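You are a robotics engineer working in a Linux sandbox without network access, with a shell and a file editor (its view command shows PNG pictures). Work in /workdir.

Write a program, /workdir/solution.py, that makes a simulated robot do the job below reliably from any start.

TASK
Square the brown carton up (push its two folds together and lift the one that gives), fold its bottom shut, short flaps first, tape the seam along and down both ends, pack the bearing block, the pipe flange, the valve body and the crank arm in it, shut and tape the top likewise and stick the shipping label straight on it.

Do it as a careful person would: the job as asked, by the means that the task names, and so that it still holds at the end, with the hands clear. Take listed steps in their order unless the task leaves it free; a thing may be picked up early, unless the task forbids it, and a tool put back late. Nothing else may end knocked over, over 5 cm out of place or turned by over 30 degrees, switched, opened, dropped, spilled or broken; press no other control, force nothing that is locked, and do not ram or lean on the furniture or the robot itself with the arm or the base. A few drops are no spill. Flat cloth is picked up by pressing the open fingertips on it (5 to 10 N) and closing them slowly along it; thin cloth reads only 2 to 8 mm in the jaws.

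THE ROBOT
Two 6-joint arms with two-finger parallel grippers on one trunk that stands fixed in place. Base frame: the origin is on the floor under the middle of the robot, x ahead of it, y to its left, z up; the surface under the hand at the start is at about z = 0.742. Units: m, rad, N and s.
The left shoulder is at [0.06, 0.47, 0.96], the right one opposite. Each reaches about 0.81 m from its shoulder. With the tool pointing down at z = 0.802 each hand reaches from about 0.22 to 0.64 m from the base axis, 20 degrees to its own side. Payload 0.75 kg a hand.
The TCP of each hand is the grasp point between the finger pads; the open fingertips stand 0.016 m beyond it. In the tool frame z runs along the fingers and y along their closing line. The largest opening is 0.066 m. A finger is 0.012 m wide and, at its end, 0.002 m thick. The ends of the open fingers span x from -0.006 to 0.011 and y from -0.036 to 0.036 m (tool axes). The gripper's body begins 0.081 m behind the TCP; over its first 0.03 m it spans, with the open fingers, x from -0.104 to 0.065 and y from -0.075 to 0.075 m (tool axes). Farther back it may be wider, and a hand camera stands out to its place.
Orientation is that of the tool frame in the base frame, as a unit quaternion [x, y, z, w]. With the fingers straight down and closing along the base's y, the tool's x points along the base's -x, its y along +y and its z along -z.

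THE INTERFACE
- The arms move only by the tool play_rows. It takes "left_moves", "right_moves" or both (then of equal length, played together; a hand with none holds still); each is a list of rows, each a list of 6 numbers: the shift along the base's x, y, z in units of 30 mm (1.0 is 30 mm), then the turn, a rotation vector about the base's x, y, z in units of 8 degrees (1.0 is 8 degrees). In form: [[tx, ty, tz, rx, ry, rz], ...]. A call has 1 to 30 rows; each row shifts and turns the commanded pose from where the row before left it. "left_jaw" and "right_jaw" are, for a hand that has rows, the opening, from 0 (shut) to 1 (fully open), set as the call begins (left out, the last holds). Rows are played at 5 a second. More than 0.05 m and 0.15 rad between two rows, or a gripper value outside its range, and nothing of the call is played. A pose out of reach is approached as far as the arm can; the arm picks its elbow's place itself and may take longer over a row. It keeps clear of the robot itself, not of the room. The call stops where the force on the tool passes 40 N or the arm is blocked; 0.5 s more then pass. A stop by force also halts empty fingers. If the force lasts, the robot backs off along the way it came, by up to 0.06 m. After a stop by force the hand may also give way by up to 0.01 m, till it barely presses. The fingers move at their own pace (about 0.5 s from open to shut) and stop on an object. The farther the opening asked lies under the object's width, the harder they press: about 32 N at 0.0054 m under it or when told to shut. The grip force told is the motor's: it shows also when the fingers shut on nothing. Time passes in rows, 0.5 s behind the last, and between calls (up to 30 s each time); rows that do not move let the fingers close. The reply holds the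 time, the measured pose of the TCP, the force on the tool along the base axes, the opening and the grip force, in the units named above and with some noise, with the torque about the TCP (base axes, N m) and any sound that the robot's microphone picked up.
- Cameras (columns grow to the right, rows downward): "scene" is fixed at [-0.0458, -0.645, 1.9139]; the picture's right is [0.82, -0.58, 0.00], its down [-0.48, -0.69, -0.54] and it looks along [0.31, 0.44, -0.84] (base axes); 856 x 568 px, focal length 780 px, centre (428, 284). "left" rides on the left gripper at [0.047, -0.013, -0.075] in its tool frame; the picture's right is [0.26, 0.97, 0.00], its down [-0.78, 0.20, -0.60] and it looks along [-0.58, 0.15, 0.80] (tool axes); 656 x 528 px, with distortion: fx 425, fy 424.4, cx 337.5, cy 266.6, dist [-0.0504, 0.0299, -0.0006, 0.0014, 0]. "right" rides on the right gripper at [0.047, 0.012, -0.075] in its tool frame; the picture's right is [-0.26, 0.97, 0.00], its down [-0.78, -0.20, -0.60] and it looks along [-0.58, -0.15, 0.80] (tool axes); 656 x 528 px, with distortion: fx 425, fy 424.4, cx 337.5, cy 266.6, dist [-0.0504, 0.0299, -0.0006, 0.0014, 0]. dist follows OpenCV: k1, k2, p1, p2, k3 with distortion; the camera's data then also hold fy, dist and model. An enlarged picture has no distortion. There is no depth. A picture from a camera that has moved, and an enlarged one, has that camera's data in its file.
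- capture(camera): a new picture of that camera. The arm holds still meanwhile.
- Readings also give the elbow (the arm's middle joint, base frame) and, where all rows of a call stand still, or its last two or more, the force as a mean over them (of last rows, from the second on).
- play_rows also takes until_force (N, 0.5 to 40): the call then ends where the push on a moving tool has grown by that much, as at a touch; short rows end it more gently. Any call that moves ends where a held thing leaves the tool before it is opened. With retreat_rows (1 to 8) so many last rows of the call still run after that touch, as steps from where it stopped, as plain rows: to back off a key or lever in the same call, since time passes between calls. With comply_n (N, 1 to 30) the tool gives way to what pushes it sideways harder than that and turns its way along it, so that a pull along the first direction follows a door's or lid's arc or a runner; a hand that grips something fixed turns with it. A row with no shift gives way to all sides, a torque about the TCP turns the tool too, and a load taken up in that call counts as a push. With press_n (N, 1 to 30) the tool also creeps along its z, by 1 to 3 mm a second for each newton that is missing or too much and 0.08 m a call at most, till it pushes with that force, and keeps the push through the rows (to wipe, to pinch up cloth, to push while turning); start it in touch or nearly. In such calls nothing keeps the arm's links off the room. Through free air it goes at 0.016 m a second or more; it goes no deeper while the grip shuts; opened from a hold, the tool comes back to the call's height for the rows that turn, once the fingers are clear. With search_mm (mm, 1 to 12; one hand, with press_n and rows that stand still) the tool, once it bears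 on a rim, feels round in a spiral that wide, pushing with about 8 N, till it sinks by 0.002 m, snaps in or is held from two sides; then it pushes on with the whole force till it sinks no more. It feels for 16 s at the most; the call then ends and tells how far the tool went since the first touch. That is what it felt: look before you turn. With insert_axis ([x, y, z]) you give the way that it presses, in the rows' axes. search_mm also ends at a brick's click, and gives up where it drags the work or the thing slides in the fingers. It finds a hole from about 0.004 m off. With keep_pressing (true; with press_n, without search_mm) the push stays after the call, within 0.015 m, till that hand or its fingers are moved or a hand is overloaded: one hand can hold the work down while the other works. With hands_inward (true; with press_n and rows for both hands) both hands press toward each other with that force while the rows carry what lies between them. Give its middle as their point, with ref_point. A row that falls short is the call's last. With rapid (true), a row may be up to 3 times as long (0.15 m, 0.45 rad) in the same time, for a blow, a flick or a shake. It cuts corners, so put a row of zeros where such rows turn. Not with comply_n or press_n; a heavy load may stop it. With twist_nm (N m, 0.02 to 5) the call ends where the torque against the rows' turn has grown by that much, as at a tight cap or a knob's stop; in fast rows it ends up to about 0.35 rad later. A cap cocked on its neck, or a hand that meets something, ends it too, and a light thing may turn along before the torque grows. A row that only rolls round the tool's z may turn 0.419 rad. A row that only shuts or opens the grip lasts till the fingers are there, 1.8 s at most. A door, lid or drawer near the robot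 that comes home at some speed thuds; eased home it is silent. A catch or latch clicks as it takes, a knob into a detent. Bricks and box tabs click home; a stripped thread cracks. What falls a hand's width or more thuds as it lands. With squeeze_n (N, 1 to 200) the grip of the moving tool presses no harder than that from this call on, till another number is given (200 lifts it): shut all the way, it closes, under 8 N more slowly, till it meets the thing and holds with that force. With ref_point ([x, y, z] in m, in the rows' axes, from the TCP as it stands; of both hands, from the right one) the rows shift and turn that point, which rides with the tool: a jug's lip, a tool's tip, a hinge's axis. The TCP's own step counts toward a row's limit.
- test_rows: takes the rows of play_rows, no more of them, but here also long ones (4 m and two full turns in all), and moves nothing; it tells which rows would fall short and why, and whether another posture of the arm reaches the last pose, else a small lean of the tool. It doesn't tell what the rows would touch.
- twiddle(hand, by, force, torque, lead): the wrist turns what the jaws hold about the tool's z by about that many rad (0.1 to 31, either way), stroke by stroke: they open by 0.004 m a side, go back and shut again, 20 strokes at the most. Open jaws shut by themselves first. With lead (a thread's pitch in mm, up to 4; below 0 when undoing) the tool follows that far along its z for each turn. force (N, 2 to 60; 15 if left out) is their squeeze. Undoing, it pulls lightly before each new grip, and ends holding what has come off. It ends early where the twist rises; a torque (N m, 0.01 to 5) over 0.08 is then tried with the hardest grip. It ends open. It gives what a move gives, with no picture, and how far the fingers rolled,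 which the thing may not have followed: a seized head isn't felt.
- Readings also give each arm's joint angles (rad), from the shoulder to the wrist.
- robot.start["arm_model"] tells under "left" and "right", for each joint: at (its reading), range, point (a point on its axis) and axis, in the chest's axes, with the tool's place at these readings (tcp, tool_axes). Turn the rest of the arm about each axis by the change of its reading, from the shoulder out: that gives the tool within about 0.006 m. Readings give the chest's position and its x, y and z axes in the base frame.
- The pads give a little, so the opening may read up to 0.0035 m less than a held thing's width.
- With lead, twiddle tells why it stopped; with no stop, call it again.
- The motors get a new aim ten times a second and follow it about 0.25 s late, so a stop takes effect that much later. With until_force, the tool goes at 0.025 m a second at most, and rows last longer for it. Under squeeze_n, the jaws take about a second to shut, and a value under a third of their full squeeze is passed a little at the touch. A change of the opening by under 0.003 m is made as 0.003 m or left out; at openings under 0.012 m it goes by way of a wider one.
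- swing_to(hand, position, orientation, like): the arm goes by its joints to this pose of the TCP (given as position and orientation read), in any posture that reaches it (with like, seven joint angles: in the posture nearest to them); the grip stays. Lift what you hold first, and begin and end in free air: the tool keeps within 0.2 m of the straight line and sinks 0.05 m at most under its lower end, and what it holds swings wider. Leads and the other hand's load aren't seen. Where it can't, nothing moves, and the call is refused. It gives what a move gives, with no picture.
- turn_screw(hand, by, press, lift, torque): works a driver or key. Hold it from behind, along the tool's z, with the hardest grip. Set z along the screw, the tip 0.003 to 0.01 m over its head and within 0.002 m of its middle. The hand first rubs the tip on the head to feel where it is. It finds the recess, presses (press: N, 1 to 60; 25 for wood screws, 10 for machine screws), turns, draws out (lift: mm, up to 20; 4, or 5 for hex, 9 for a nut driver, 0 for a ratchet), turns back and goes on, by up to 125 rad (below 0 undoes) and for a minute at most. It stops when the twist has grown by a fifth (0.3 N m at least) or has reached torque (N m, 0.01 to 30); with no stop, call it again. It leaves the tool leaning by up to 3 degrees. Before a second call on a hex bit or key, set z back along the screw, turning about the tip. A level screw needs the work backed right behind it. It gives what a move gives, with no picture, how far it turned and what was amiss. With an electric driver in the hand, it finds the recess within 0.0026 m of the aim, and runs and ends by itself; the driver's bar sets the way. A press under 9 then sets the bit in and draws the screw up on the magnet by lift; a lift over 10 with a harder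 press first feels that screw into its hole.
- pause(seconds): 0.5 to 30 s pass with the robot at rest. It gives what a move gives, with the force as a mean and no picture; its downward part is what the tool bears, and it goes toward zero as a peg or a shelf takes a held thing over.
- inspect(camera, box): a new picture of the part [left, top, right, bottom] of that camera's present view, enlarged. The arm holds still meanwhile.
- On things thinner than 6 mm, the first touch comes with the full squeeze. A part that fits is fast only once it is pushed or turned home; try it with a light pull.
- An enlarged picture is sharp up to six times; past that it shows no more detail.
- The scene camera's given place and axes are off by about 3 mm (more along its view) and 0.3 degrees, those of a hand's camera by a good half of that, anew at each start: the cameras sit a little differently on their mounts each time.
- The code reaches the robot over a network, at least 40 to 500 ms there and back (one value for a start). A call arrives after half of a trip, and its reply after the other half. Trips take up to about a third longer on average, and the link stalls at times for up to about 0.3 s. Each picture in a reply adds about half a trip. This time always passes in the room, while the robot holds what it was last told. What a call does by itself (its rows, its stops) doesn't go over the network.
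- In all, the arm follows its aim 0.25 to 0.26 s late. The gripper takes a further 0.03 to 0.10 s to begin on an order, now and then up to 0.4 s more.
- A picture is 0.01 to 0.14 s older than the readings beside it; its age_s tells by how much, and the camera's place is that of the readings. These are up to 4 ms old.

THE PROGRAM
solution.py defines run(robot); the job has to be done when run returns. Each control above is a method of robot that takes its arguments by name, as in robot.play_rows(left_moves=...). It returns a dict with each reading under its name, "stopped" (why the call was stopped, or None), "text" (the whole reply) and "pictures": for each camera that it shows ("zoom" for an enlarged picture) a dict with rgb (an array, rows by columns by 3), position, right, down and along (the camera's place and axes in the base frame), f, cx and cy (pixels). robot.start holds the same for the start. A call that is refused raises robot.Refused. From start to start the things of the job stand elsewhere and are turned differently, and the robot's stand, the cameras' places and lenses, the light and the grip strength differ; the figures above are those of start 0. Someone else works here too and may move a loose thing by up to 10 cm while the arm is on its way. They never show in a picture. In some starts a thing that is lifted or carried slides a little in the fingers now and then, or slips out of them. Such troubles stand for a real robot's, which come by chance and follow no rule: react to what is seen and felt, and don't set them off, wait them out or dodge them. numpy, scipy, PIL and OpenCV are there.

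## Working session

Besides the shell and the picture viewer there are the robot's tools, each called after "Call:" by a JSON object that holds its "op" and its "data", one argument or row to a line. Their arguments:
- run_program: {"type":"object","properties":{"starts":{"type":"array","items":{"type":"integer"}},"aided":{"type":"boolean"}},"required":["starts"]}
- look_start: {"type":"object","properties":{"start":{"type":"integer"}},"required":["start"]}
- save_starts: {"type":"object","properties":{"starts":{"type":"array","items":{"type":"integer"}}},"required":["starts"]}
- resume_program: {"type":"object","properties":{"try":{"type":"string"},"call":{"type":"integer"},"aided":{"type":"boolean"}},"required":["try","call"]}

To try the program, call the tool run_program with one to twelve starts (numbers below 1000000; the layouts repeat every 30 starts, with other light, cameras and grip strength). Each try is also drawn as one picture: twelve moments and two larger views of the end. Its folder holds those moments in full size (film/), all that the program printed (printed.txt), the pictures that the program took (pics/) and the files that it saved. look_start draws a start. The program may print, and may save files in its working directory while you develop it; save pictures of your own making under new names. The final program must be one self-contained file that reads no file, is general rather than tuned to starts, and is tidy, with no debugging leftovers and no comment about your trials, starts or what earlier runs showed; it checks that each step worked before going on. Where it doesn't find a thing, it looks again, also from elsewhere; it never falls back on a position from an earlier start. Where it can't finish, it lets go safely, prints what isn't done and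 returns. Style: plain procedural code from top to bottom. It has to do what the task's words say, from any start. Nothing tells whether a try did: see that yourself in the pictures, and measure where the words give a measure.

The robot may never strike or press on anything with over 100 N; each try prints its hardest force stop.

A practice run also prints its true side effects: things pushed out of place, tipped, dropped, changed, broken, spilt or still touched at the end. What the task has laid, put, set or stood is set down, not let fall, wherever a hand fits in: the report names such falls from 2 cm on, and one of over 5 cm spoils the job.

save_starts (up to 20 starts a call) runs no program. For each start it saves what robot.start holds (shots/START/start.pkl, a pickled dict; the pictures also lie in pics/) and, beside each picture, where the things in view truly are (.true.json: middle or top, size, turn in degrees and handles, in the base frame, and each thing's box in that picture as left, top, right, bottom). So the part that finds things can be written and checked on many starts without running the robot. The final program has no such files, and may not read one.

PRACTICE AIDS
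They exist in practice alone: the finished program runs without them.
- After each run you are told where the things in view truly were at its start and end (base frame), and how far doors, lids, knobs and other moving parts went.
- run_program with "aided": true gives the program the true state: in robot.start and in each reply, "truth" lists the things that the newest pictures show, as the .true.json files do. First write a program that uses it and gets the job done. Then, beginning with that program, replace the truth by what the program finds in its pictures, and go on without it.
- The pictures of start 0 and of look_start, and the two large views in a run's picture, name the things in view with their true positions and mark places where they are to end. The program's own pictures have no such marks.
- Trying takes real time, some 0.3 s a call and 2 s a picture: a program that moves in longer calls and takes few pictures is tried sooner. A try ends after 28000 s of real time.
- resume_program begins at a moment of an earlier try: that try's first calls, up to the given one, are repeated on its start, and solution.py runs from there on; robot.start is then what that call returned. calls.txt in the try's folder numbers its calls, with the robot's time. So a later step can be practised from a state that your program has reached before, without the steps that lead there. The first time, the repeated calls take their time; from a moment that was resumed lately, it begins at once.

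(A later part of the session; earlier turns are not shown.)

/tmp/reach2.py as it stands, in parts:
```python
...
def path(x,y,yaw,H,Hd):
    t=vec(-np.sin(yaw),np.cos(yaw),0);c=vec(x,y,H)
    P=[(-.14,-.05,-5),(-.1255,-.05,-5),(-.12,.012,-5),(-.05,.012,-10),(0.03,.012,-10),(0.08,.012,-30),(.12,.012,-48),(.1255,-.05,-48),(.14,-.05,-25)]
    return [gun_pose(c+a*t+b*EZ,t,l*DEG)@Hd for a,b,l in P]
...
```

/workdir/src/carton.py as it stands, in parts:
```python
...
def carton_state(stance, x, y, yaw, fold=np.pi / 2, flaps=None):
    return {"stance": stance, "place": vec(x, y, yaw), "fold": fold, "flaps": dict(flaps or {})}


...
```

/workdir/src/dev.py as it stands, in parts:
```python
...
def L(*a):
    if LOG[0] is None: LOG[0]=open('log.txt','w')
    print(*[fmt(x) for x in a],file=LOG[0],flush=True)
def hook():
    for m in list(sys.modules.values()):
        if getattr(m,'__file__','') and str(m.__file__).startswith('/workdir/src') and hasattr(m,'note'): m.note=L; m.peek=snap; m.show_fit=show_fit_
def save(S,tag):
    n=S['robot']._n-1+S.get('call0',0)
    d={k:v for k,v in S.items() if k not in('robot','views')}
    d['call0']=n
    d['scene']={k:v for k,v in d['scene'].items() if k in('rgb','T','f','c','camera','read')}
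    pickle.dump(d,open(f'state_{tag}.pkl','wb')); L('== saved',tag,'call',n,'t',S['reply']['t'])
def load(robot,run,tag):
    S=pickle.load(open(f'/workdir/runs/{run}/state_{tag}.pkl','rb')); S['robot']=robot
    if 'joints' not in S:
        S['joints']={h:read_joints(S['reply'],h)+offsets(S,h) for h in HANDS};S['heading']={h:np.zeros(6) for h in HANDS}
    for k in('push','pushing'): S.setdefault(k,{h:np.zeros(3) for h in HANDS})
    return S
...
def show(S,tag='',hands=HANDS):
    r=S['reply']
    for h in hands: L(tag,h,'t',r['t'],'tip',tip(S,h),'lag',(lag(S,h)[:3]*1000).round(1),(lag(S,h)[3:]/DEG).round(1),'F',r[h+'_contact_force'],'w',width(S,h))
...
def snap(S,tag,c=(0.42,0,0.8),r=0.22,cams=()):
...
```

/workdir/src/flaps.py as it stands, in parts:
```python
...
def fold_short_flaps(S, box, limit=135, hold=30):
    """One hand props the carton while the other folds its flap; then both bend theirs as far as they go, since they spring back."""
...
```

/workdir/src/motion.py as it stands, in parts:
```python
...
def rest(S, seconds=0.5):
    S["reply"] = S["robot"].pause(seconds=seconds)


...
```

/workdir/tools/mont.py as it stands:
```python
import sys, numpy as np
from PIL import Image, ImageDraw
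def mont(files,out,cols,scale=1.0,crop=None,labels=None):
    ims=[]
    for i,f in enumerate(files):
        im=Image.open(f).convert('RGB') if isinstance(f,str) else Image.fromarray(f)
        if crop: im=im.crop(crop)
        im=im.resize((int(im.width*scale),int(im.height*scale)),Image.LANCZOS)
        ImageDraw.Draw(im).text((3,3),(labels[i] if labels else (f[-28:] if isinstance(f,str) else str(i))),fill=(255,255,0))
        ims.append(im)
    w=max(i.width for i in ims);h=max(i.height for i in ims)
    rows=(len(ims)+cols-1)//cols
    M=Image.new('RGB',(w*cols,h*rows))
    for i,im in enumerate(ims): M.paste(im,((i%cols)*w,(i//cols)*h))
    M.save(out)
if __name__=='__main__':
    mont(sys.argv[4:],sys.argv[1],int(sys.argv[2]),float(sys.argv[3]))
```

```bash
cd /workdir; cat src/carton.py src/flaps.py
```

```text
from survey import *

# ---------------------------------------------------------------- finding the carton in any stance

FLAP_KEYS = [(wall, end) for end in (-1, 1) for wall in WALLS]
SHUT = np.pi / 2


def carton_state(stance, x, y, yaw, fold=np.pi / 2, flaps=None):
    return {"stance": stance, "place": vec(x, y, yaw), "fold": fold, "flaps": dict(flaps or {})}


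def middle_frame(box):
    """Frame in the middle between the walls, with the axes of the carton's own."""
    x, y, yaw = box["place"]
    tip_, z = {"lying": (0.0, BOARD + WIDTH / 2 * np.sin(box["fold"])), "bottom up": (-np.pi / 2, HALF_LONG + FLAP),
               "upright": (-np.pi / 2, HALF_LONG + BOARD / 2)}[box["stance"]]
    return pose((x, y, MAT_Z + z), rz(yaw - np.pi / 2) @ rot(EX * tip_))


def front_frame(box):
    return middle_frame(box) @ pose(-WIDTH / 2 * vec(np.cos(box["fold"]), 0, np.sin(box["fold"])))


def box_solids(box):
    return carton_solids(front_frame(box), box["fold"], box["flaps"])


def surface_points(solids, count=5):
    """Points spread through a set of blocks."""
    share = np.random.default_rng(0).uniform(0.04, 0.96, (len(solids), count * count, 3))
    return (solids[:, :1] + np.einsum("kni,kij->knj", share, solids[:, [4, 2, 1]] - solids[:, :1])).reshape(-1, 3)


def best_place(views, name, points, centre, shifts, turns):
    """The shift and turn about the centre that put the most of the points on the colour in all views, and that share."""
    best = (-1.0, None, None)
    for turn in turns:
        moved = ((points - centre) @ rz(turn).T + centre)[None] + shifts[:, None]
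        total = 0.0
        for view in views:
            known = np.where(view["hidden"] > 0, np.float32(0.6), colour(view, name))
            total = total + sample(cv2.copyMakeBorder(known, 1, 1, 1, 1, cv2.BORDER_CONSTANT, value=0.5), project(view, moved) + 1).mean(1)
        total = total / len(views) - 0.05 * np.linalg.norm(shifts, axis=1) - 0.01 * abs(turn)
        best = max(best, (total.max(), shifts[np.argmax(total)], turn), key=lambda b: b[0])
    return best[1], best[2], best[0]


def shift_grid(span, step):
    line = np.arange(-round(span / step), round(span / step) + 1) * step
    return np.array([(x, y, 0.0) for x in line for y in line])


def fit_carton(S, box, views, loose=(), fold_spread=0.1):
    """Fit the carton's place, the angle of its walls and of the loose flaps. Returns it and the share of its outline that agrees."""
    def state(x):
        return carton_state(box["stance"], *x[:4], box["flaps"] | dict(zip(loose, x[4:])))

    def attempt(start):
        sigma = np.concatenate([vec(0.03, 0.03, 0.15, fold_spread), np.full(len(loose), 0.3)])
        x, _, counts = fit_outlines(S, lambda x: [("card", box_solids(state(x)))], start, sigma, views, (30, 20, 12, 8, 5, 4), 8)
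        return state(x), counts[:, 1].sum() / max(counts[:, 0].sum(), 60)

    start = np.concatenate([box["place"], [box["fold"]], [box["flaps"].get(key, 0.0) for key in loose]])
    found = attempt(start)
    if found[1] < 0.7:
        shift, turn, _ = best_place(views, "card", surface_points(box_solids(box), 3), middle_frame(box)[:3, 3], shift_grid(0.13, 0.013),
                                    np.arange(-40, 41, 8) * DEG)
        start[:3] += (shift[0], shift[1], turn)
        found = max(found, attempt(start), key=lambda f: f[1])
    note("carton fit", found[0]["place"][:2], found[0]["place"][2] / DEG, found[0]["fold"] / DEG, [found[0]["flaps"][k] / DEG for k in loose], found[1])
    return found


def lookout(hand, target, swing=0.0, distance=0.40):
    """A pose on the hand's own side from which its camera sees the target."""
    bearing = np.arctan2(*(target - shoulder(hand))[1::-1]) + swing
    return viewing_pose(hand, target, distance, leaning(15 * DEG, bearing, bearing + np.pi / 2))


def find_carton(S, box, hands=HANDS, loose=(), fold_spread=0.1):
    """Look at the carton with these hands and the scene camera, from other places too if the first pictures don't settle it."""
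    best = (box, 0.0)
    for swing in (0.0, 25 * DEG, -20 * DEG):
        target = middle_frame(best[0] if best[1] > 0.4 else box)[:3, 3]
        travel(S, **{hand: lookout(hand, target, SIDE[hand] * swing) for hand in hands}, floor=1.03)
        rest(S)
        views = [look(S, hand) for hand in hands] + [look_closely(S, target + block((-0.17, -0.2, -0.1), (0.17, 0.2, 0.14)))]
        best = max(best, fit_carton(S, box, views, loose, fold_spread), key=lambda f: f[1])
        show_fit(views, [("card", box_solids(best[0]))])
        if best[1] > 0.6:
            break
    if best[1] < 0.4:
        raise Trouble("the carton can't be made out")
    S["box"] = best[0]
    return best[0]


# ---------------------------------------------------------------- standing the carton on end


def roof_grip(box, along, rolled):
    """The fingers reach over the upper long flap and pinch the wall behind its crease."""
    return front_frame(box) @ wall_frames(box["fold"])["back"] @ pose((along, -HALF_LONG - 0.001, -BOARD / 2), axes(EY, -EZ if rolled else EZ))


def standing_poses(box, goal, along, rolled):
    """The hand's way from the lying carton's roof to where the carton stands with that end up."""
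    first, last = roof_grip(box, along, rolled), roof_grip(goal | {"fold": box["fold"]}, along, rolled)
    pitch, yaw = -np.pi / 2 * middle_frame(box)[:3, 0], goal["place"][2] - box["place"][2]
    poses = [shifted(first, -0.115 * first[:3, 2] + 0.10 * EZ), shifted(first, -0.115 * first[:3, 2]), first, shifted(first, 0.05 * EZ)]
    for s in np.linspace(0, 1, 9)[1:]:
        drop = (2 * HALF_LONG + FLAP) * np.sin(s * np.pi / 2) + (WIDTH + BOARD) * np.cos(s * np.pi / 2)
        p = first[:3, 3] + s * (last[:3, 3] - first[:3, 3])
        poses.append(pose((p[0], p[1], MAT_Z + drop + 0.05), rz(s * s * yaw) @ rot(s * pitch) @ first[:3, :3]))
    return poses + [last, shifted(last, 0.11 * EZ)]


def stand_on_end(S, box, goal):
    """Take the lying carton by its roof and stand it up with its near end on top. Returns whether it stayed in the hand."""
    ways = [(hand, standing_poses(box, goal | {"place": goal["place"] - (0, 0, back)}, along, rolled))
            for hand in HANDS for back in (0, np.pi) for along in (0, -0.05, 0.05) for rolled in (False, True)]
    hand, poses = max(ways, key=lambda way: min(0.7, ease(*way)[0]))
    note("stand", hand, ease(hand, poses)[0])
    other = HANDS[1 - HANDS.index(hand)]
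    travel(S, **{hand: poses, other: parked(other)}, floor=0.96, jaws={hand: 0.05})
    go(S, hand, poses[1])
    settle(S, hand)
    go(S, hand, poses[2], step=0.015)
    settle(S, hand, within=0.003)
    peek(S, "in")
    note("width", set_jaw(S, hand, 0.0, 5))
    go(S, hand, poses[3], step=0.012)
    peek(S, "up")
    go(S, hand, poses[4:8], step=0.02, turn=0.1)
    peek(S, "half")
    go(S, hand, poses[8:-2], step=0.02, turn=0.1)
    note("width", width(S, hand))
    go(S, hand, shifted(poses[-2], 0.012 * EZ), step=0.012)
    settle(S, hand)
    peek(S, "over")
    feel(S, hand, -EZ, 0.024, behind=0.002)
    note("down", lag(S, hand), tool(S, hand)[:3, 3] - poses[-2][:3, 3])
    peek(S, "down")
    set_jaw(S, hand, 0.035)
    go(S, hand, shifted(S["aim"][hand], 0.115 * EZ), step=0.02)
    peek(S, "free")


# ---------------------------------------------------------------- turning the carton over between two hands


def pad_pose(T, axis, half, line, tilt, rolled):
    """A hand with its fingertips on the face of T that looks along the axis; tilt rolls it about the line between them."""
    first = np.cross(axis, EY)
    y = np.cos(line) * EY + np.sin(line) * first
    R = axes(-np.cos(tilt) * axis + np.sin(tilt) * np.cross(axis, y), -y if rolled else y)
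    return T @ tip_pose(axis * (half + 0.0045 * abs(np.sin(tilt))), R)


def carry_frames(start, end, about):
    """The carton's way: up, round by the turn about its own axis and across, and down; with the share of the way."""
    high = MAT_Z + 0.195
    yaw = rotvec(end[:3, :3] @ (start[:3, :3] @ rot(about)).T)[2]
    a, b = vec(*start[:2, 3], high), vec(*end[:2, 3], high)
    middle = [(pose(a + min(1.0, 0.3 + 1.4 * s) * (b - a), rz(s * yaw) @ start[:3, :3] @ rot(s * about)), s) for s in np.linspace(0, 1, 13)]
    return [(start, 0.0)] + middle + [(end, 1.0)]


def plan_carry(hand, frames, axis, half):
    """The best way for a hand to keep its fingertips on its face of the carton all along."""
    best = (-np.inf, None)
    for line in np.arange(0, 180, 45) * DEG:
        for first, last in vec(*[(a, b) for a in (-45, -25, 25, 45) for b in (-45, -25, 25, 45)]) * DEG:
            for rolled in (False, True):
                poses = [pad_pose(T, axis, half, line, first + s * (last - first), rolled) for T, s in frames]
                body = min(hull(T)[4:, 2].min() for T in poses)
                score = min(1.0, (body - (0.795 if hand == "left" else 0.780)) / 0.025) - 0.05 * abs(last - first)
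                if score > best[0]:
                    score = min(score, ease(hand, poses[::2])[0] - 0.05 * abs(last - first))
                    if score > best[0]:
                        best = (score, poses, (line / DEG, first / DEG, last / DEG, rolled, body))
    note("carry", hand, best[0], best[2])
    return best[:2]


def carry_plans(box, goal, about):
    frames = carry_frames(middle_frame(box), middle_frame(goal), about)
    axis = np.abs(unit(about))
    half = (LENGTH if axis[0] else WIDTH) / 2 + BOARD
    leftward = axis * np.sign((frames[0][0][:3, :3] @ axis)[1])
    plans = {hand: plan_carry(hand, frames, SIDE[hand] * leftward, half) for hand in HANDS}
    return min(p[0] for p in plans.values()), {hand: p[1] for hand, p in plans.items()}, [T[:3, :3] @ leftward for T, _ in frames], half


def turn_over(S, plan, force=6.0):
    """Take the carton between the left hand's shut fingers and the right hand's open ones, turn it and set it down."""
    _, poses, leftward, half = plan

    def apart(k, out, up=0.0):
        return [shifted(poses[hand][k], SIDE[hand] * out * leftward[k] + up * EZ) for hand in HANDS]

    def squeeze(k, newton):
        S["push"] = {hand: -SIDE[hand] * newton * leftward[k] for hand in HANDS}

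    def held():
        note("span", np.linalg.norm(tip(S, "left") - tip(S, "right")) - 2 * half, lag(S, "left")[:3], lag(S, "right")[:3])
        return abs(np.linalg.norm(tip(S, "left") - tip(S, "right")) - 2 * half - 0.004) < 0.014

    travel(S, *([T] + poses[hand] for hand, T in zip(HANDS, apart(0, 0.05, 0.12))), floor=1.03, jaws={"left": 0.0, "right": JAW})
    move(S, *apart(0, 0.03, 0.02))
    move(S, *apart(0, 0.015), step=0.01)
    settle(S, *HANDS)
    move(S, *apart(0, 0.0), step=0.004)
    squeeze(0, force)
    follow(S, *([T] * 4 for T in apart(0, 0.0)))
    peek(S, "held")
    count, kept = len(leftward), held()
    for k in range(1, count):
        if not kept:
            break
        squeeze(k, force)
        move(S, *apart(k, 0.0, 0.012 * (k == count - 1)), step=0.015, turn=0.1)
        kept = held()
        if k in (1, 7, 13): peek(S, "turn%d" % k)
    if kept:
        move(S, *apart(k, 0.0, -0.004), step=0.003)
    squeeze(k, 0.0)
    move(S, *(shifted(S["aim"][hand], SIDE[hand] * 0.025 * leftward[k]) for hand in HANDS), step=0.005)
    peek(S, "down")
    move(S, *(shifted(S["aim"][hand], SIDE[hand] * 0.02 * leftward[k] + (1.03 - S["aim"][hand][2, 3]) * EZ) for hand in HANDS))
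    return kept
from carton import *

# ---------------------------------------------------------------- folding the upper flaps of the standing carton

FLAP_LIMIT = 135 * DEG


def crease(box, wall, angle):
    """Frame on an upper flap: x along its crease, -y out to its tip, -z out of its outer face."""
    return front_frame(box) @ flap_frame(wall_frames(box["fold"]), wall, -1, angle)


def on_flap(box, wall, angle, out, off=0.0, along=0.0):
    return at(crease(box, wall, angle), (along, -out, -BOARD / 2 - off))


def solids_without(box, *walls):
    keep = [3 * k + n for k, wall in enumerate(WALLS) for n in range(3) if n != 1 or wall not in walls]
    return box_solids(box)[keep]


def bearing_of(v):
    return np.arctan2(v[1], v[0])


def flap_arc(box, wall, R, marks, along=0.0):
    """The fingertips' poses on a flap, through marks of angle (degrees) and distance from the crease."""
    marks = vec(*marks)
    angles = np.linspace(marks[0, 0], marks[-1, 0], int(np.ceil(abs(marks[-1, 0] - marks[0, 0]) / 15)) + 1)
    order = np.argsort(marks[:, 0])
    return [tip_pose(on_flap(box, wall, a * DEG, np.interp(a, *marks[order].T), 0.003, along), R) for a in angles]


def short_flap_turn(box, hand, wall):
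    """How the hand leans for its short flap, to stay clear of the long ones and of the other hand."""
    inward, fingers = crease(box, wall, 0.0)[:3, 2], hand_solids(0.0)
    beyond = at(middle_frame(box), block((0, -0.4, -0.3), (-0.3 if wall == "right" else 0.3, 0.1, 0.3)))
    others = np.concatenate([solids_without(box, wall), [beyond]])
    turns = [leaning(tilt * DEG, bearing_of(inward) + aside * DEG, bearing_of(inward) + closing * DEG)
             for tilt in (25, 32, 18) for aside in (0, 25, -25) for closing in range(0, 360, 30)]

    def poses(R):
        return flap_arc(box, wall, R, ((0, 0.062), (90, 0.056), (135, 0.030)))[::3]

    R, score = best_of(turns, lambda R: min(clearance(at(T, fingers), others) for T in poses(R)[2:]) / 0.012, lambda R: ease(hand, poses(R))[0] / 0.7)
    note("short flap", hand, score, R[:, 2], R[:, 0])
    return R


def fold_short_flaps(S, box, limit=135, hold=30):
    """One hand props the carton while the other folds its flap; then both bend theirs as far as they go, since they spring back."""
    R = {hand: short_flap_turn(box, hand, hand) for hand in HANDS}
    start = {hand: box["flaps"].get((hand, -1), 0.0) for hand in HANDS}

    def outside(hand, out, off):
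        return tip_pose(on_flap(box, hand, start[hand] * (out > 0), out, off), R[hand])

    def arc(hand, *marks):
        return flap_arc(box, hand, R[hand], marks)

    def press(hand, angle, newton):
        S["push"][hand] = newton * crease(box, hand, angle * DEG)[:3, 2]

    travel(S, [outside("left", 0.10, 0.03)] + arc("left", (0, 0.06), (135, 0.03)), [outside("right", 0.10, 0.035)] + arc("right", (0, 0.06), (135, 0.03)),
           floor=on_flap(box, "front", 0.0, FLAP + 0.03)[2], jaws={"left": 0.0, "right": 0.0})
    move(S, outside("left", 0.062, 0.02), outside("right", -0.012, 0.02), step=0.02)
    settle(S, *HANDS)
    move(S, outside("left", 0.062, 0.004), outside("right", -0.012, 0.003), step=0.006)
    peek(S, "start")
    press("left", 60, 1.5)
    go(S, "left", arc("left", (start["left"] / DEG, 0.062), (60, 0.060), (90, 0.040)), step=0.008)
    peek(S, "left")
    go(S, "right", [outside("right", -0.012, 0.015), outside("right", 0.062, 0.015)], step=0.015)
    press("right", 60, 1.5)
    go(S, "right", arc("right", (start["right"] / DEG, 0.062), (60, 0.060), (90, 0.040)), step=0.008)
    peek(S, "right")
    if limit > 90:
        for hand in HANDS:
            press(hand, 110, 3.0)
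        move(S, *(arc(hand, (90, 0.040), (limit, 0.030)) for hand in HANDS), step=0.005)
        peek(S, "bent")
    rest(S, hold)
    S["push"] = {hand: np.zeros(3) for hand in HANDS}
    move(S, *([shifted(S["aim"][hand], k * -R[hand][:, 2] + k * EZ) for k in (0.025, 0.07)] for hand in HANDS), step=0.015)
    peek(S, "free")
```

```bash
cd /workdir; cat src/survey.py src/square.py src/dev.py; cat solution.py; cat tools/last.sh
```

```text
from motion import *

# ---------------------------------------------------------------- the flat carton and the calibration

FLAT_FOLD = 2 * DEG
MAT_SIZE = vec(0.304, 0.423)
GRID_X, GRID_Y = np.arange(0.10, 0.80, 0.004), np.arange(-0.55, 0.45, 0.004)


def lying(x, y, yaw):
    """The carton on its front wall; at yaw 0 its top flaps point away from the robot."""
    return pose((x, y, MAT_Z + BOARD), rz(yaw - np.pi / 2))


def best_rectangle(score, size, yaws):
    """Middle, yaw and mean score of the rectangle that covers the most of a ground map."""
    best, cell = (-np.inf,), GRID_X[1] - GRID_X[0]
    reach_ = int(np.hypot(*size) / 2 / cell) + 1
    X, Y = np.mgrid[-reach_:reach_ + 1, -reach_:reach_ + 1] * cell
    for yaw in yaws:
        inside = (np.abs(X * np.cos(yaw) + Y * np.sin(yaw)) < size[0] / 2) & (np.abs(Y * np.cos(yaw) - X * np.sin(yaw)) < size[1] / 2)
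        total = cv2.filter2D(score, -1, inside.astype(np.float32) / inside.sum(), borderType=cv2.BORDER_CONSTANT)
        i, j = np.unravel_index(np.argmax(total), total.shape)
        if total[i, j] > best[0]:
            best = (total[i, j], vec(GRID_X[i], GRID_Y[j]), yaw)
    return best[1], best[2], best[0]


def mean_map(views, name, z):
    total, count = np.zeros((len(GRID_X), len(GRID_Y)), np.float32), 0
    for view in views:
        image, seen = ground_map(view, colour(view, name), z, GRID_X, GRID_Y)
        total, count = total + (2 * image - 1) * seen, count + seen
    return (total / np.maximum(count, 1)).astype(np.float32)


def flat_model(x):
    return [("card", carton_solids(lying(*x[:3]), FLAT_FOLD, {}))]


def guess_flat(views):
    middle, yaw, score = best_rectangle(mean_map(views, "card", 0.75), (0.25, 0.37), np.arange(-60, 61, 3) * DEG)
    return vec(*(middle + WIDTH / 2 * vec(-np.sin(yaw), np.cos(yaw))), yaw), score


def viewing_pose(hand, target, distance, R):
    """The pose with these axes at which the free part of the hand's picture is centred on the target."""
    s = SIDE[hand]
    return pose(target - R @ (unit(vec(-0.42, 0.08 * s, 0.88)) * distance + vec(0.047, -0.012 * s, -0.075)), R)


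def survey_poses(hand, target):
    s, poses = SIDE[hand], []
    for tilt, towards, yaw, distance in ((15, 50, -75, 0.40), (35, 20, -100, 0.36), (10, 70, -25, 0.40), (40, 85, -40, 0.33),
                                         (25, 60, 25, 0.38), (20, 45, 70, 0.36)):
        T = viewing_pose(hand, target, distance, leaning(tilt * DEG, -s * towards * DEG, np.pi / 2 + s * yaw * DEG))
        T[0, 3], T[2, 3] = np.clip(T[0, 3], 0.22, 0.5), max(T[2, 3], 0.92)
        while reach(hand, T) > 0.57:
            T = shifted(T, 0.01 * unit((shoulder(hand) - T[:3, 3]) * vec(1, 1, 0)))
        poses.append(T)
    return poses


def survey(S):
    """Find the flat carton and calibrate the cameras and the joints on it and on the mat."""
    first = [make_view(S, camera, picture, S["reply"]) for camera, picture in S["robot"].start["pictures"].items()]
    move(S, parked("left"), parked("right"), jaws={"left": JAW, "right": JAW})
    S["scene"] = look(S, "scene")
    x, score = guess_flat(first + [S["scene"]])
    note("guess", x, score)
    middle = at(lying(*x), (WIDTH / 2, 0, 0))
    views = [look_closely(S, middle + block((-0.2, -0.27, 0), (0.2, 0.27, 0)))]
    for hand in HANDS:
        for T in survey_poses(hand, middle):
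            go(S, hand, T)
            rest(S)
            views.append(look(S, hand))
        go(S, hand, parked(hand))
    S["views"] = views
    return calibrate(S, views, x)


def calibrate(S, views, x):
    spread = S["errors cov"]
    x, _, counts = fit_outlines(S, flat_model, x, (0.02, 0.02, 0.08), views, (50, 40, 30, 20, 12, 8, 5), 8, learn=True)
    note("carton", x, counts.T)
    mat = best_rectangle(mean_map(views, "not bench", MAT_Z), MAT_SIZE, [0.0])
    S["errors cov"] = spread
    x, sd, counts = fit_outlines(S, flat_model, x, (0.02, 0.02, 0.08), views, (8, 5, 4, 4), learn=True)
    note("carton", x, sd, counts.T, mat)
    note("errors", S["errors"][:6], S["errors"][6:12] / DEG, S["errors"][12:15], S["errors"][18:24] / DEG, S["errors"][24:27])
    S["flat"] = x
    return x
from survey import *

# ---------------------------------------------------------------- squaring up

FOLD_LIMIT = 135 * DEG
# Tilt, bearing of the fingers and bearing of their closing line, as the left hand turns out of the rising wall's way.
LEFT_TURNS = vec((25, 31, -14), (24, 45, 30), (19, 80, 65), (12, 90, 90)) * DEG


def wedge_point(grip):
    """The end of the outer finger's pad, with the jaws open: the wedge that takes a fold at its hinge line."""
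    return vec(0.004, SIDE[grip["hand"]] * (-1 if grip["rolled"] else 1) * JAW / 2, 0.016)


def wedge(S, grip):
    return at(inv(grip["frame"]), at(tool(S, grip["hand"]), wedge_point(grip)))


def wedge_pose(grip, u, z, tilt, towards, closing, out=0.0):
    R = grip["frame"][:3, :3] @ ry(-SIDE[grip["hand"]] * out) @ leaning(tilt, towards, closing + (0.0 if grip["rolled"] else np.pi))
    return pose(at(grip["frame"], (u, grip["v"], z)) - R @ wedge_point(grip), R)


def upper_fold(left, fold):
    """Where the fold that gives lies, for the other one at u = left."""
    return vec(left + LENGTH + WIDTH * np.cos(fold), BOARD + WIDTH * np.sin(fold))


def turn_poses(grip, u):
    return [wedge_pose(grip, u - back, 0.001, *turn) for turn, back in zip(LEFT_TURNS, (0, 0.002, 0.004, 0.004))]


def stop_pose(grip, u, z, fold):
    """The left hand as a stop at the lower fold, leaning away as far as the rising wall needs."""
    return wedge_pose(grip, u, z, *LEFT_TURNS[-1], max(0.0, fold - (42 if grip["rolled"] else 54) * DEG))


def lifting_pose(grip, u, z, fold=0.0):
    return wedge_pose(grip, u, z, 18 * DEG, np.pi, 0.0, max(0.0, fold - 60 * DEG) / 4)


def squaring_grips(frame):
    """Where along its fold each hand takes it, and the way round that suits its arm best."""
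    grips = []
    for hand, v in (("left", np.clip(0.15 * frame[0, 0], -0.03, 0.03)), ("right", -0.03)):
        ways = [{"hand": hand, "frame": frame, "v": v, "rolled": rolled} for rolled in (False, True)]
        for grip in ways:
            if hand == "left":
                grip["poses"] = turn_poses(grip, -0.117) + [stop_pose(grip, u, 0.01, a * DEG) for u, a in ((-0.09, 55), (-0.06, 70), (-0.03, 84))]
            else:
                grip["poses"] = [lifting_pose(grip, *upper_fold(u, a * DEG), a * DEG) for u, a in ((-0.11, 0), (-0.02, 84), (-0.02, 135))]
        grips.append(max(ways, key=lambda grip: ease(hand, grip["poses"])[0]))
        note("grip", hand, ease(hand, grips[-1]["poses"])[0], grips[-1]["rolled"])
    return grips


def squeeze_folds(S, low, high, fold, force, down=0.0):
    """Set both hands to push along the line between the two folds."""
    along = low["frame"][:3, :3] @ unit(np.insert(upper_fold(0, fold), 1, high["v"] - low["v"]))
    force = min(force, strongest_push(S, "right", along))
    S["push"] = {"left": min(0.7 * force, strongest_push(S, "left", along) * 0.8) * along * vec(1, 1, 0) - down * EZ, "right": -force * along}


def spare(S, low, high, fold):
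    """By how much the wedges stand farther apart than the folds would at this angle."""
    span = np.linalg.norm(wedge(S, high) - wedge(S, low))
    return span - np.hypot(np.linalg.norm(upper_fold(0, fold) - (0, BOARD)), high["v"] - low["v"])


def slide_onto_fold(S, high, start, end, level):
    """Bring the right wedge in level, putting its height right on the way."""
    S["push"]["right"] = np.zeros(3)
    go(S, "right", lifting_pose(high, start, level), step=0.008)
    for u in np.arange(start - 0.005, end, -0.005):
        go(S, "right", lifting_pose(high, u, level), step=0.005)
        note("glide", wedge(S, high) * 1000, level * 1000)
        S["bias"]["right"][2] += np.clip(0.55 * (level - wedge(S, high)[2]), -0.003, 0.003)


def break_open(S, low, high, mat):
    """Push the flat carton's folds together at their hinge lines and lift the right one. Returns whether it gave."""
    for height in (0.0092, 0.0078, 0.0106, 0.0092):
        stop = wedge(S, low)[0]
        slide_onto_fold(S, high, min(stop + 0.412, 0.292), stop + 0.366, mat + height)
        u, _, z = wedge(S, high)
        squeeze_folds(S, low, high, FLAT_FOLD, 18.0, 9.0)
        move(S, turn_poses(low, stop)[0], [lifting_pose(high, u, z)] * 3)
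        before = spare(S, low, high, FLAT_FOLD)
        move(S, turn_poses(low, stop)[0], lifting_pose(high, u - 0.002, z + 0.028), step=0.004)
        shrunk = before - spare(S, low, high, FLAT_FOLD)
        note("lifted", height, S["push"]["right"], wedge(S, low) * 1000, wedge(S, high) * 1000, before * 1000, shrunk * 1000)
        peek(S, "lifted")
        if abs(before) < 0.008 and 0.001 < shrunk < 0.005:
            return True
        squeeze_folds(S, low, high, FLAT_FOLD, 3.0, 9.0)
        move(S, turn_poses(low, stop)[0], lifting_pose(high, u, z), step=0.005)
        if abs(before) > 0.008 or shrunk > 0.005:
            break
    return False


def raise_walls(S, low, high, fold):
    """Go on pushing the folds together till the walls stand upright, shoving the carton clear of the left side's things."""
    stop = wedge(S, low)[0]
    over = wedge(S, high)[2] - upper_fold(0, fold)[1]

    def lifted(angle, shift=0.0):
        return lifting_pose(high, *upper_fold(stop + 0.005 + shift, angle) + (0, over), angle)

    before = spare(S, low, high, fold)
    squeeze_folds(S, low, high, 38 * DEG, 6.0, 4.0)
    move(S, stop_pose(low, stop, 0.001, 0.0), [lifted(a) for a in np.linspace(fold, 38 * DEG, 4)[1:]], step=0.006)
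    note("38", wedge(S, low) * 1000, wedge(S, high) * 1000, before, spare(S, low, high, 38 * DEG))
    peek(S, "38")
    if abs(spare(S, low, high, 38 * DEG) - before) > 0.009:
        squeeze_folds(S, low, high, fold, 3.0, 4.0)
        move(S, stop_pose(low, stop, 0.001, 0.0), lifted(fold), step=0.008)
        return False
    squeeze_folds(S, low, high, 84 * DEG, 4.0)
    steps = [(a * DEG, 0.095 * (a - 38) / 46) for a in np.linspace(38, 84, 7)[1:]]
    move(S, [stop_pose(low, stop + shift, 0.007, a) for a, shift in steps], [lifted(a, shift) for a, shift in steps], step=0.008)
    note("84", wedge(S, low) * 1000, wedge(S, high) * 1000)
    peek(S, "84")
    return True


def overbend(S, low, high):
    """The right wedge alone takes the creases as far as they go, since they spring back, and lets them return."""
    turn, corner, left = high["frame"][:3, :3], wedge(S, high), wedge(S, low)[0] + 0.008
    fold = np.arccos(np.clip((corner[0] - left - LENGTH) / WIDTH, -1, 1))
    over = corner[2] - upper_fold(left, fold)[1]

    def sweep(start, end, press, drive):
        radial = turn @ vec(np.cos(end), 0, np.sin(end))
        S["push"]["right"] = -press * radial + drive * np.cross(radial, turn[:, 1])
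        go(S, "right", [lifting_pose(high, *upper_fold(left, a) + (0, over), a) for a in np.linspace(start, end, 5)[1:]], step=0.008)
        note("sweep", end / DEG, wedge(S, high) * 1000, S["reply"]["right_contact_force"])

    sweep(fold, 90 * DEG, 12.0, 1.5)
    S["push"]["left"] = np.zeros(3)
    go(S, "left", [shifted(S["aim"]["left"], k * turn @ vec(-0.04, 0, 0.07)) for k in (1, 3)])
    peek(S, "off")
    sweep(90 * DEG, 102 * DEG, 8.0, 1.5)
    sweep(102 * DEG, 116 * DEG, 1.0, 1.5)
    peek(S, "116")
    sweep(116 * DEG, FOLD_LIMIT, 0.0, 3.0)
    peek(S, "135")
    rest(S, 30)
    peek(S, "135")
    sweep(FOLD_LIMIT, 95 * DEG, 0.0, 0.0)
    go(S, "right", [shifted(S["aim"]["right"], turn @ vec(0.06, 0, up)) for up in (0.002, 0.06)], step=0.012)
    peek(S, "free")


def push_square(S, T, fold):
    """One go at squaring the carton that lies at T with its walls at this angle."""
    low, high = squaring_grips(T @ pose((0, 0, -BOARD)))
    flat = fold < 8 * DEG
    left, corner = turn_poses(low, -LENGTH / 2 - 0.007)[0 if flat else -1], upper_fold(-LENGTH / 2, fold)
    right, up = lifting_pose(high, corner[0] + 0.032, 0.0 if flat else corner[1]), 0.10 * EZ
    travel(S, [shifted(left, up)] + low["poses"][0 if flat else 3:], [shifted(right, up)] + high["poses"], jaws={"left": JAW, "right": JAW})
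    move(S, [shifted(left, 0.02 * EZ), shifted(left, 0.01 * EZ)], [shifted(right, 0.02 * EZ), shifted(right, 0.01 * EZ)], step=0.02)
    settle(S, "left")
    S["push"]["left"] = -9 * EZ
    go(S, "left", left, step=0.004)
    if flat:
        feel(S, "right", -EZ, 0.024)
        note("mat", wedge(S, high) * 1000)
        if not break_open(S, low, high, wedge(S, high)[2]):
            return
        fold = 12.5 * DEG
        squeeze_folds(S, low, high, fold, 10.0, 6.0)
        move(S, turn_poses(low, wedge(S, low)[0])[1:], S["aim"]["right"], turn=0.1)
        peek(S, "spun")
    else:
        slide_onto_fold(S, high, corner[0] + 0.032, wedge(S, low)[0] + corner[0] + LENGTH / 2, corner[1] - 0.002)
    if raise_walls(S, low, high, fold):
        overbend(S, low, high)
import pickle,sys,os,json
import motion
from motion import *
LOG=[None]
def fmt(x):
    if isinstance(x,np.ndarray): return np.round(x,4).tolist() if x.dtype.kind=='f' else x.tolist()
    if isinstance(x,(float,np.floating)): return round(float(x),4)
    if isinstance(x,(tuple,list)): return [fmt(y) for y in x]
    if isinstance(x,dict): return {k:fmt(y) for k,y in x.items()}
    return x
def L(*a):
    if LOG[0] is None: LOG[0]=open('log.txt','w')
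    print(*[fmt(x) for x in a],file=LOG[0],flush=True)
def hook():
    for m in list(sys.modules.values()):
        if getattr(m,'__file__','') and str(m.__file__).startswith('/workdir/src') and hasattr(m,'note'): m.note=L; m.peek=snap; m.show_fit=show_fit_
def save(S,tag):
    n=S['robot']._n-1+S.get('call0',0)
    d={k:v for k,v in S.items() if k not in('robot','views')}
    d['call0']=n
    d['scene']={k:v for k,v in d['scene'].items() if k in('rgb','T','f','c','camera','read')}
    pickle.dump(d,open(f'state_{tag}.pkl','wb')); L('== saved',tag,'call',n,'t',S['reply']['t'])
def load(robot,run,tag):
    S=pickle.load(open(f'/workdir/runs/{run}/state_{tag}.pkl','rb')); S['robot']=robot
    if 'joints' not in S:
        S['joints']={h:read_joints(S['reply'],h)+offsets(S,h) for h in HANDS};S['heading']={h:np.zeros(6) for h in HANDS}
    for k in('push','pushing'): S.setdefault(k,{h:np.zeros(3) for h in HANDS})
    return S
def truth(r):
    return {t['name'].replace('brown carton ',''):t for t in r.get('truth',[])}
def show(S,tag='',hands=HANDS):
    r=S['reply']
    for h in hands: L(tag,h,'t',r['t'],'tip',tip(S,h),'lag',(lag(S,h)[:3]*1000).round(1),(lag(S,h)[3:]/DEG).round(1),'F',r[h+'_contact_force'],'w',width(S,h))
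def angles(S,tag='',r=None):
    t=truth(r or S['reply'])
    c=t.get('brown carton',{})
    L(tag,'carton',c.get('centre'),c.get('yaw'),c.get('tilt'),' '.join(sorted(''.join(w[0] if w!='back' else 'k' for w in k.split())+'=%g'%v['now'] for k,v in t.items() if 'now' in v and (abs(v['now'])>0.9))))
def snap(S,tag,c=(0.42,0,0.8),r=0.22,cams=()):
    uv=project(S['scene'],np.array(c)+block((-r*0.7,-r,-0.06),(r*0.7,r,r*0.5)))
    h,w=S['scene']['rgb'].shape[:2]
    k=min(1,max(np.ptp(uv[:,0])/w,np.ptp(uv[:,1])/h,1/6));size=k*vec(w,h)
    co=np.clip((uv.min(0)+uv.max(0)-size)/2,0,vec(w,h)-size)
    rr=S['robot'].inspect(camera='scene',box=[int(v) for v in (*co,*(co+size))])
    S['snapn']=S.get('snapn',0)+1
    cv2.imwrite(f"s_{S['snapn']:03d}_{tag}.png",rr['pictures']['zoom']['rgb'][...,::-1])
    for cam in cams:
        cv2.imwrite(f"s_{S['snapn']:03d}_{tag}_{cam}.png",S['robot'].capture(camera=cam)['pictures'][cam]['rgb'][...,::-1])
    if 'truth' in rr: angles(S,tag,rr)
    return rr
def fold(S,tag='',cams=()):
    t=truth(snap(S,tag,cams=cams))
    return t['left wall']['now'] if 'left wall' in t else t['right wall']['now'] if 'right wall' in t else 180-t['back wall']['now']
def draw(v,groups):
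    im=v['rgb'].copy()
    im[v['hidden']>0]=im[v['hidden']>0]//2+np.array([0,0,60],'u1')
    for name,sol in groups:
        s=outline_samples(v,v['T'],sol,3)
        if len(s):
            for p in project(v,edge_points(sol.reshape(-1,3),s)): cv2.circle(im,(int(round(p[0])),int(round(p[1]))),1,(255,0,255),-1)
    return im
NF=[0]
def show_fit_(views,groups):
    NF[0]+=1
    cv2.imwrite(f'f_{NF[0]:03d}.png',np.hstack([cv2.resize(draw(v,groups),(int(v['rgb'].shape[1]*400/v['rgb'].shape[0]),400),interpolation=cv2.INTER_AREA) for v in views])[...,::-1])
import sys; sys.path[:0]=['/workdir/src','/workdir/tools']
from flaps import *
from dev import *
import time
hook()
def run(robot):
    S=load(robot,'027_start8','free')
    p=at(lying(*S['flat']),(0.08,0,0))
    box=find_carton(S,carton_state('lying',p[0],p[1],S['flat'][2],88*DEG))
    goal=carton_state('bottom up',0.40,-0.02,10*DEG)
    import carton,flaps; carton.peek=lambda *a:None
    def pk(S,tag): snap(S,tag,c=(0.4,-0.02,0.88),r=0.16);show(S,tag)
    flaps.peek=pk
    stand_on_end(S,box,goal)
    box=find_carton(S,goal)
    save(S,'up')
    fold_short_flaps(S,box)
    save(S,'short')
#!/bin/bash
# usage: last.sh [run] [glob] [cols] [scale] : log + montage of newest run
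d=${1:-$(ls -d /workdir/runs/* | tail -1)}; [ -d "$d" ] || d=/workdir/runs/$1; echo $d
cut -c1-${W:-330} $d/log.txt | tail -${N:-60}
cd $d; f=$(ls ${2:-s_*.png} 2>/dev/null); [ -n "$f" ] && python3 /workdir/tools/mont.py /tmp/m.png ${3:-3} ${4:-0.6} $f
exit 0
```

```bash
cd /workdir
cat > solution.py <<'E'
import sys; sys.path[:0]=['/workdir/src','/workdir/tools']
from flaps import *
from dev import *
import time
hook()
def run(robot):
    S=load(robot,'029_start8','up')
    box=carton_state('bottom up',*S['box']['place'])
    L(box)
    import carton,flaps; carton.peek=lambda *a:None
    def pk(S,tag): snap(S,tag,c=(0.4,-0.02,0.88),r=0.16);show(S,tag)
    flaps.peek=pk
    fold_short_flaps(S,box)
    save(S,'short')
    rest(S,10)
    pk(S,'later')
E
```

```text
(no output)
```

Call:
{"op": "resume_program", "data": {
  "try": "029_start8",
  "call": 121,
  "aided": true
}}

```text
start 8: the program ran to its end; ended at 247 s after 19 calls; force stops 0; side effects: none; picture: runs/038_start8/film.png
truly, at the start (base frame, m): brown carton middle [0.447, 0.015, 0.744], turned -75.0 degrees; bearing block middle [0.4, 0.297, 0.754], turned 110.0 degrees; brown carton inside top [0.404, 0.003, 0.82], turned -75.0 degrees; pipe flange middle [0.323, -0.298, 0.757], turned 79.0 degrees; valve body middle [0.474, 0.313, 0.757], turned -98.0 degrees; crank arm middle [0.445, -0.506, 0.752], turned -4.0 degrees; shipping label middle [0.586, 0.265, 0.815], turned -107.0 degrees; brown carton back bottom flap middle [0.4, -0.153, 0.753], turned to 0.0 degrees (shut 90.0, open 0.0); brown carton front bottom flap middle [0.361, -0.008, 0.744], turned to 0.0 degrees (shut 90.0, open 0.0); brown carton left wall middle [0.438, 0.049, 0.75], turned to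 2.0 degrees (shut 90.0, open 0.0); brown carton left bottom flap middle [0.356, 0.027, 0.75], turned to 0.0 degrees (shut 90.0, open 0.0); brown carton back wall middle [0.485, -0.13, 0.753], turned to 178.0 degrees (shut 90.0, open 0.0); brown carton left top flap middle [0.52, 0.07, 0.75], turned to 0.0 degrees (shut 90.0, open 0.0); label feeder middle [0.611, 0.258, 0.777], turned -107.0 degrees; brown carton front top flap middle [0.533, 0.037, 0.744], turned to 0.0 degrees (shut 90.0, open 0.0); brown carton back top flap middle [0.571, -0.107, 0.753], turned to 0.0 degrees (shut 90.0, open 0.0)
truly, at the end (base frame, m): brown carton middle [0.404, 0.053, 0.868], turned 149.0 degrees; bearing block middle [0.4, 0.297, 0.754], turned 110.0 degrees; brown carton inside top [0.364, -0.013, 0.913], turned 149.0 degrees; pipe flange middle [0.323, -0.298, 0.757], turned 79.0 degrees; valve body middle [0.474, 0.313, 0.757], turned -98.0 degrees; crank arm middle [0.445, -0.506, 0.752], turned -4.0 degrees; shipping label middle [0.586, 0.265, 0.815], turned -107.0 degrees; brown carton left bottom flap middle [0.455, -0.067, 0.953], turned to 5.0 degrees (shut 90.0, open 0.0); brown carton right bottom flap middle [0.295, 0.026, 0.929], turned to 68.2 degrees (shut 90.0, open 0.0); brown carton back bottom flap middle [0.319, -0.077, 0.957], turned to -1.4 degrees (shut 90.0, open 0.0); brown carton front bottom flap middle [0.403, 0.052, 0.957], turned to 0.9 degrees (shut 90.0, open 0.0); brown carton right wall middle [0.265, 0.046, 0.868], turned to 87.4 degrees (shut 90.0, open 0.0); brown carton left wall middle [0.457, -0.069, 0.868], turned to 87.4 degrees (shut 90.0, open 0.0); brown carton back wall middle [0.319, -0.076, 0.868], turned to 92.6 degrees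 (shut 90.0, open 0.0); brown carton left top flap middle [0.457, -0.069, 0.784], turned to -0.0 degrees (shut 90.0, open 0.0); brown carton right top flap middle [0.266, 0.046, 0.784], turned to 0.0 degrees (shut 90.0, open 0.0)
truly, parts that move: brown carton back bottom flap turns from 90 (shut) to 0 (open) degrees: 0 at the start, -1.5 to 0.1 on the way, -1.4 at the end; brown carton front bottom flap turns from 90 (shut) to 0 (open) degrees: 0 at the start, 0 to 1.2 on the way, 0.9 at the end; brown carton left wall turns from 90 (shut) to 0 (open) degrees: 2 at the start, 2 to 88 on the way, 87.4 at the end; brown carton left bottom flap turns from 90 (shut) to 0 (open) degrees: 0 at the start, 0 to 17.3 on the way, 5 at the end; brown carton back wall turns from 90 (shut) to 0 (open) degrees: 178 at the start, 92 to 178 on the way, 92.6 at the end; brown carton left top flap turns from 90 (shut) to 0 (open) degrees: 0 at the start, 0 to 0 on the way, -0 at the end; brown carton front top flap turns from 90 (shut) to 0 (open) degrees: 0 at the start, 0 to 0 on the way, 0 at the end; brown carton back top flap turns from 90 (shut) to 0 (open) degrees: 0 at the start, -0.1 to 0 on the way, 0 at the end
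```

```bash
cd /workdir; tools/last.sh "" "s_*.png" 3 0.6
```

```text
/workdir/runs/038_start8
{'stance': 'bottom up', 'place': [0.3796, -0.0369, 1.0462], 'fold': 1.5708, 'flaps': {}}
short flap left 0.07 [0.2675, -0.1548, -0.9511] [0.5008, 0.8655, 0.0]
short flap right -0.1093 [-0.177, 0.2533, -0.9511] [-0.5127, -0.8486, -0.1306]
start carton [0.417, 0.039, 0.868] 151.0 90 fbf=1 kw=98.1 lbf=11.4 lw=81.9 rbf=5 rw=81.9
start left t 190.6 tip [0.2739, 0.0204, 0.9768] lag [3.9, 1.3, 1.0] [0.5, -0.3, 0.5] F [-5.0, 11.2, -3.7] w 0.0
start right t 190.6 tip [0.5374, -0.095, 0.9066] lag [-51.5, 0.8, -3.5] [0.1, 16.8, 27.6] F [16.0, 8.1, 4.2] w 0.0
left carton [0.41, 0.046, 0.868] 150.0 90 fbf=1 kbf=-1.5 kw=92.3 lbf=10 lw=87.7 rbf=81 rw=87.7
left left t 194.6 tip [0.3202, -0.0026, 0.9279] lag [-2.5, 1.3, -7.3] [1.2, 0.7, 0.2] F [5.1, -12.6, 4.2] w 0.0
left right t 194.6 tip [0.5338, -0.0915, 0.9073] lag [-47.9, -2.7, -4.1] [0.0, 16.9, 27.2] F [11.0, 5.7, 3.4] w 0.0
right carton [0.409, 0.047, 0.869] 150.0 90 kbf=-1.5 kw=92 lbf=17.3 lw=88 rbf=81.9 rw=88
right left t 200.7 tip [0.3189, -0.0013, 0.9265] lag [-1.2, 0.0, -5.9] [1.0, 0.7, 0.2] F [2.6, -7.3, 3.5] w 0.0
right right t 200.7 tip [0.4951, -0.071, 0.9213] lag [-47.9, -0.9, -1.4] [0.3, 17.0, 26.8] F [4.8, 2.3, 6.6] w 0.0
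bent carton [0.408, 0.052, 0.868] 149.0 90 kbf=-1.5 kw=92.8 lbf=11.3 lw=87.2 rbf=113.7 rw=87.2
bent left t 203.1 tip [0.3087, 0.0104, 0.8997] lag [-4.4, -3.7, -1.7] [0.4, 0.4, -0.4] F [7.7, -11.0, 2.2] w 0.0
bent right t 203.1 tip [0.5078, -0.0717, 0.9087] lag [-47.1, -7.6, -11.4] [-0.8, 17.4, 26.9] F [-5.5, -3.2, 11.0] w 0.0
free carton [0.404, 0.053, 0.868] 149.0 90 kbf=-1.4 kw=92.6 lbf=5 lw=87.4 rbf=68.2 rw=87.4
free left t 236.5 tip [0.2873, 0.0167, 1.0346] lag [-1.9, 0.8, -0.2] [0.4, -0.2, -0.0] F [1.0, 0.8, -4.5] w 0.0
free right t 236.5 tip [0.5194, -0.0931, 1.0298] lag [-46.6, -4.4, 4.0] [1.0, 16.7, 26.9] F [-16.8, -11.7, -7.2] w 0.0
== saved short call 138 t 236.5
later carton [0.404, 0.053, 0.868] 149.0 90 kbf=-1.4 kw=92.6 lbf=5 lw=87.4 rbf=68.2 rw=87.4
later left t 247.2 tip [0.2869, 0.0154, 1.0395] lag [-1.4, 2.0, -5.0] [0.9, 0.0, -0.0] F [0.2, -0.8, -2.4] w 0.0
later right t 247.2 tip [0.5199, -0.0928, 1.0303] lag [-47.2, -4.7, 3.5] [0.8, 16.5, 26.9] F [-12.1, -9.3, -5.7] w 0.0
```

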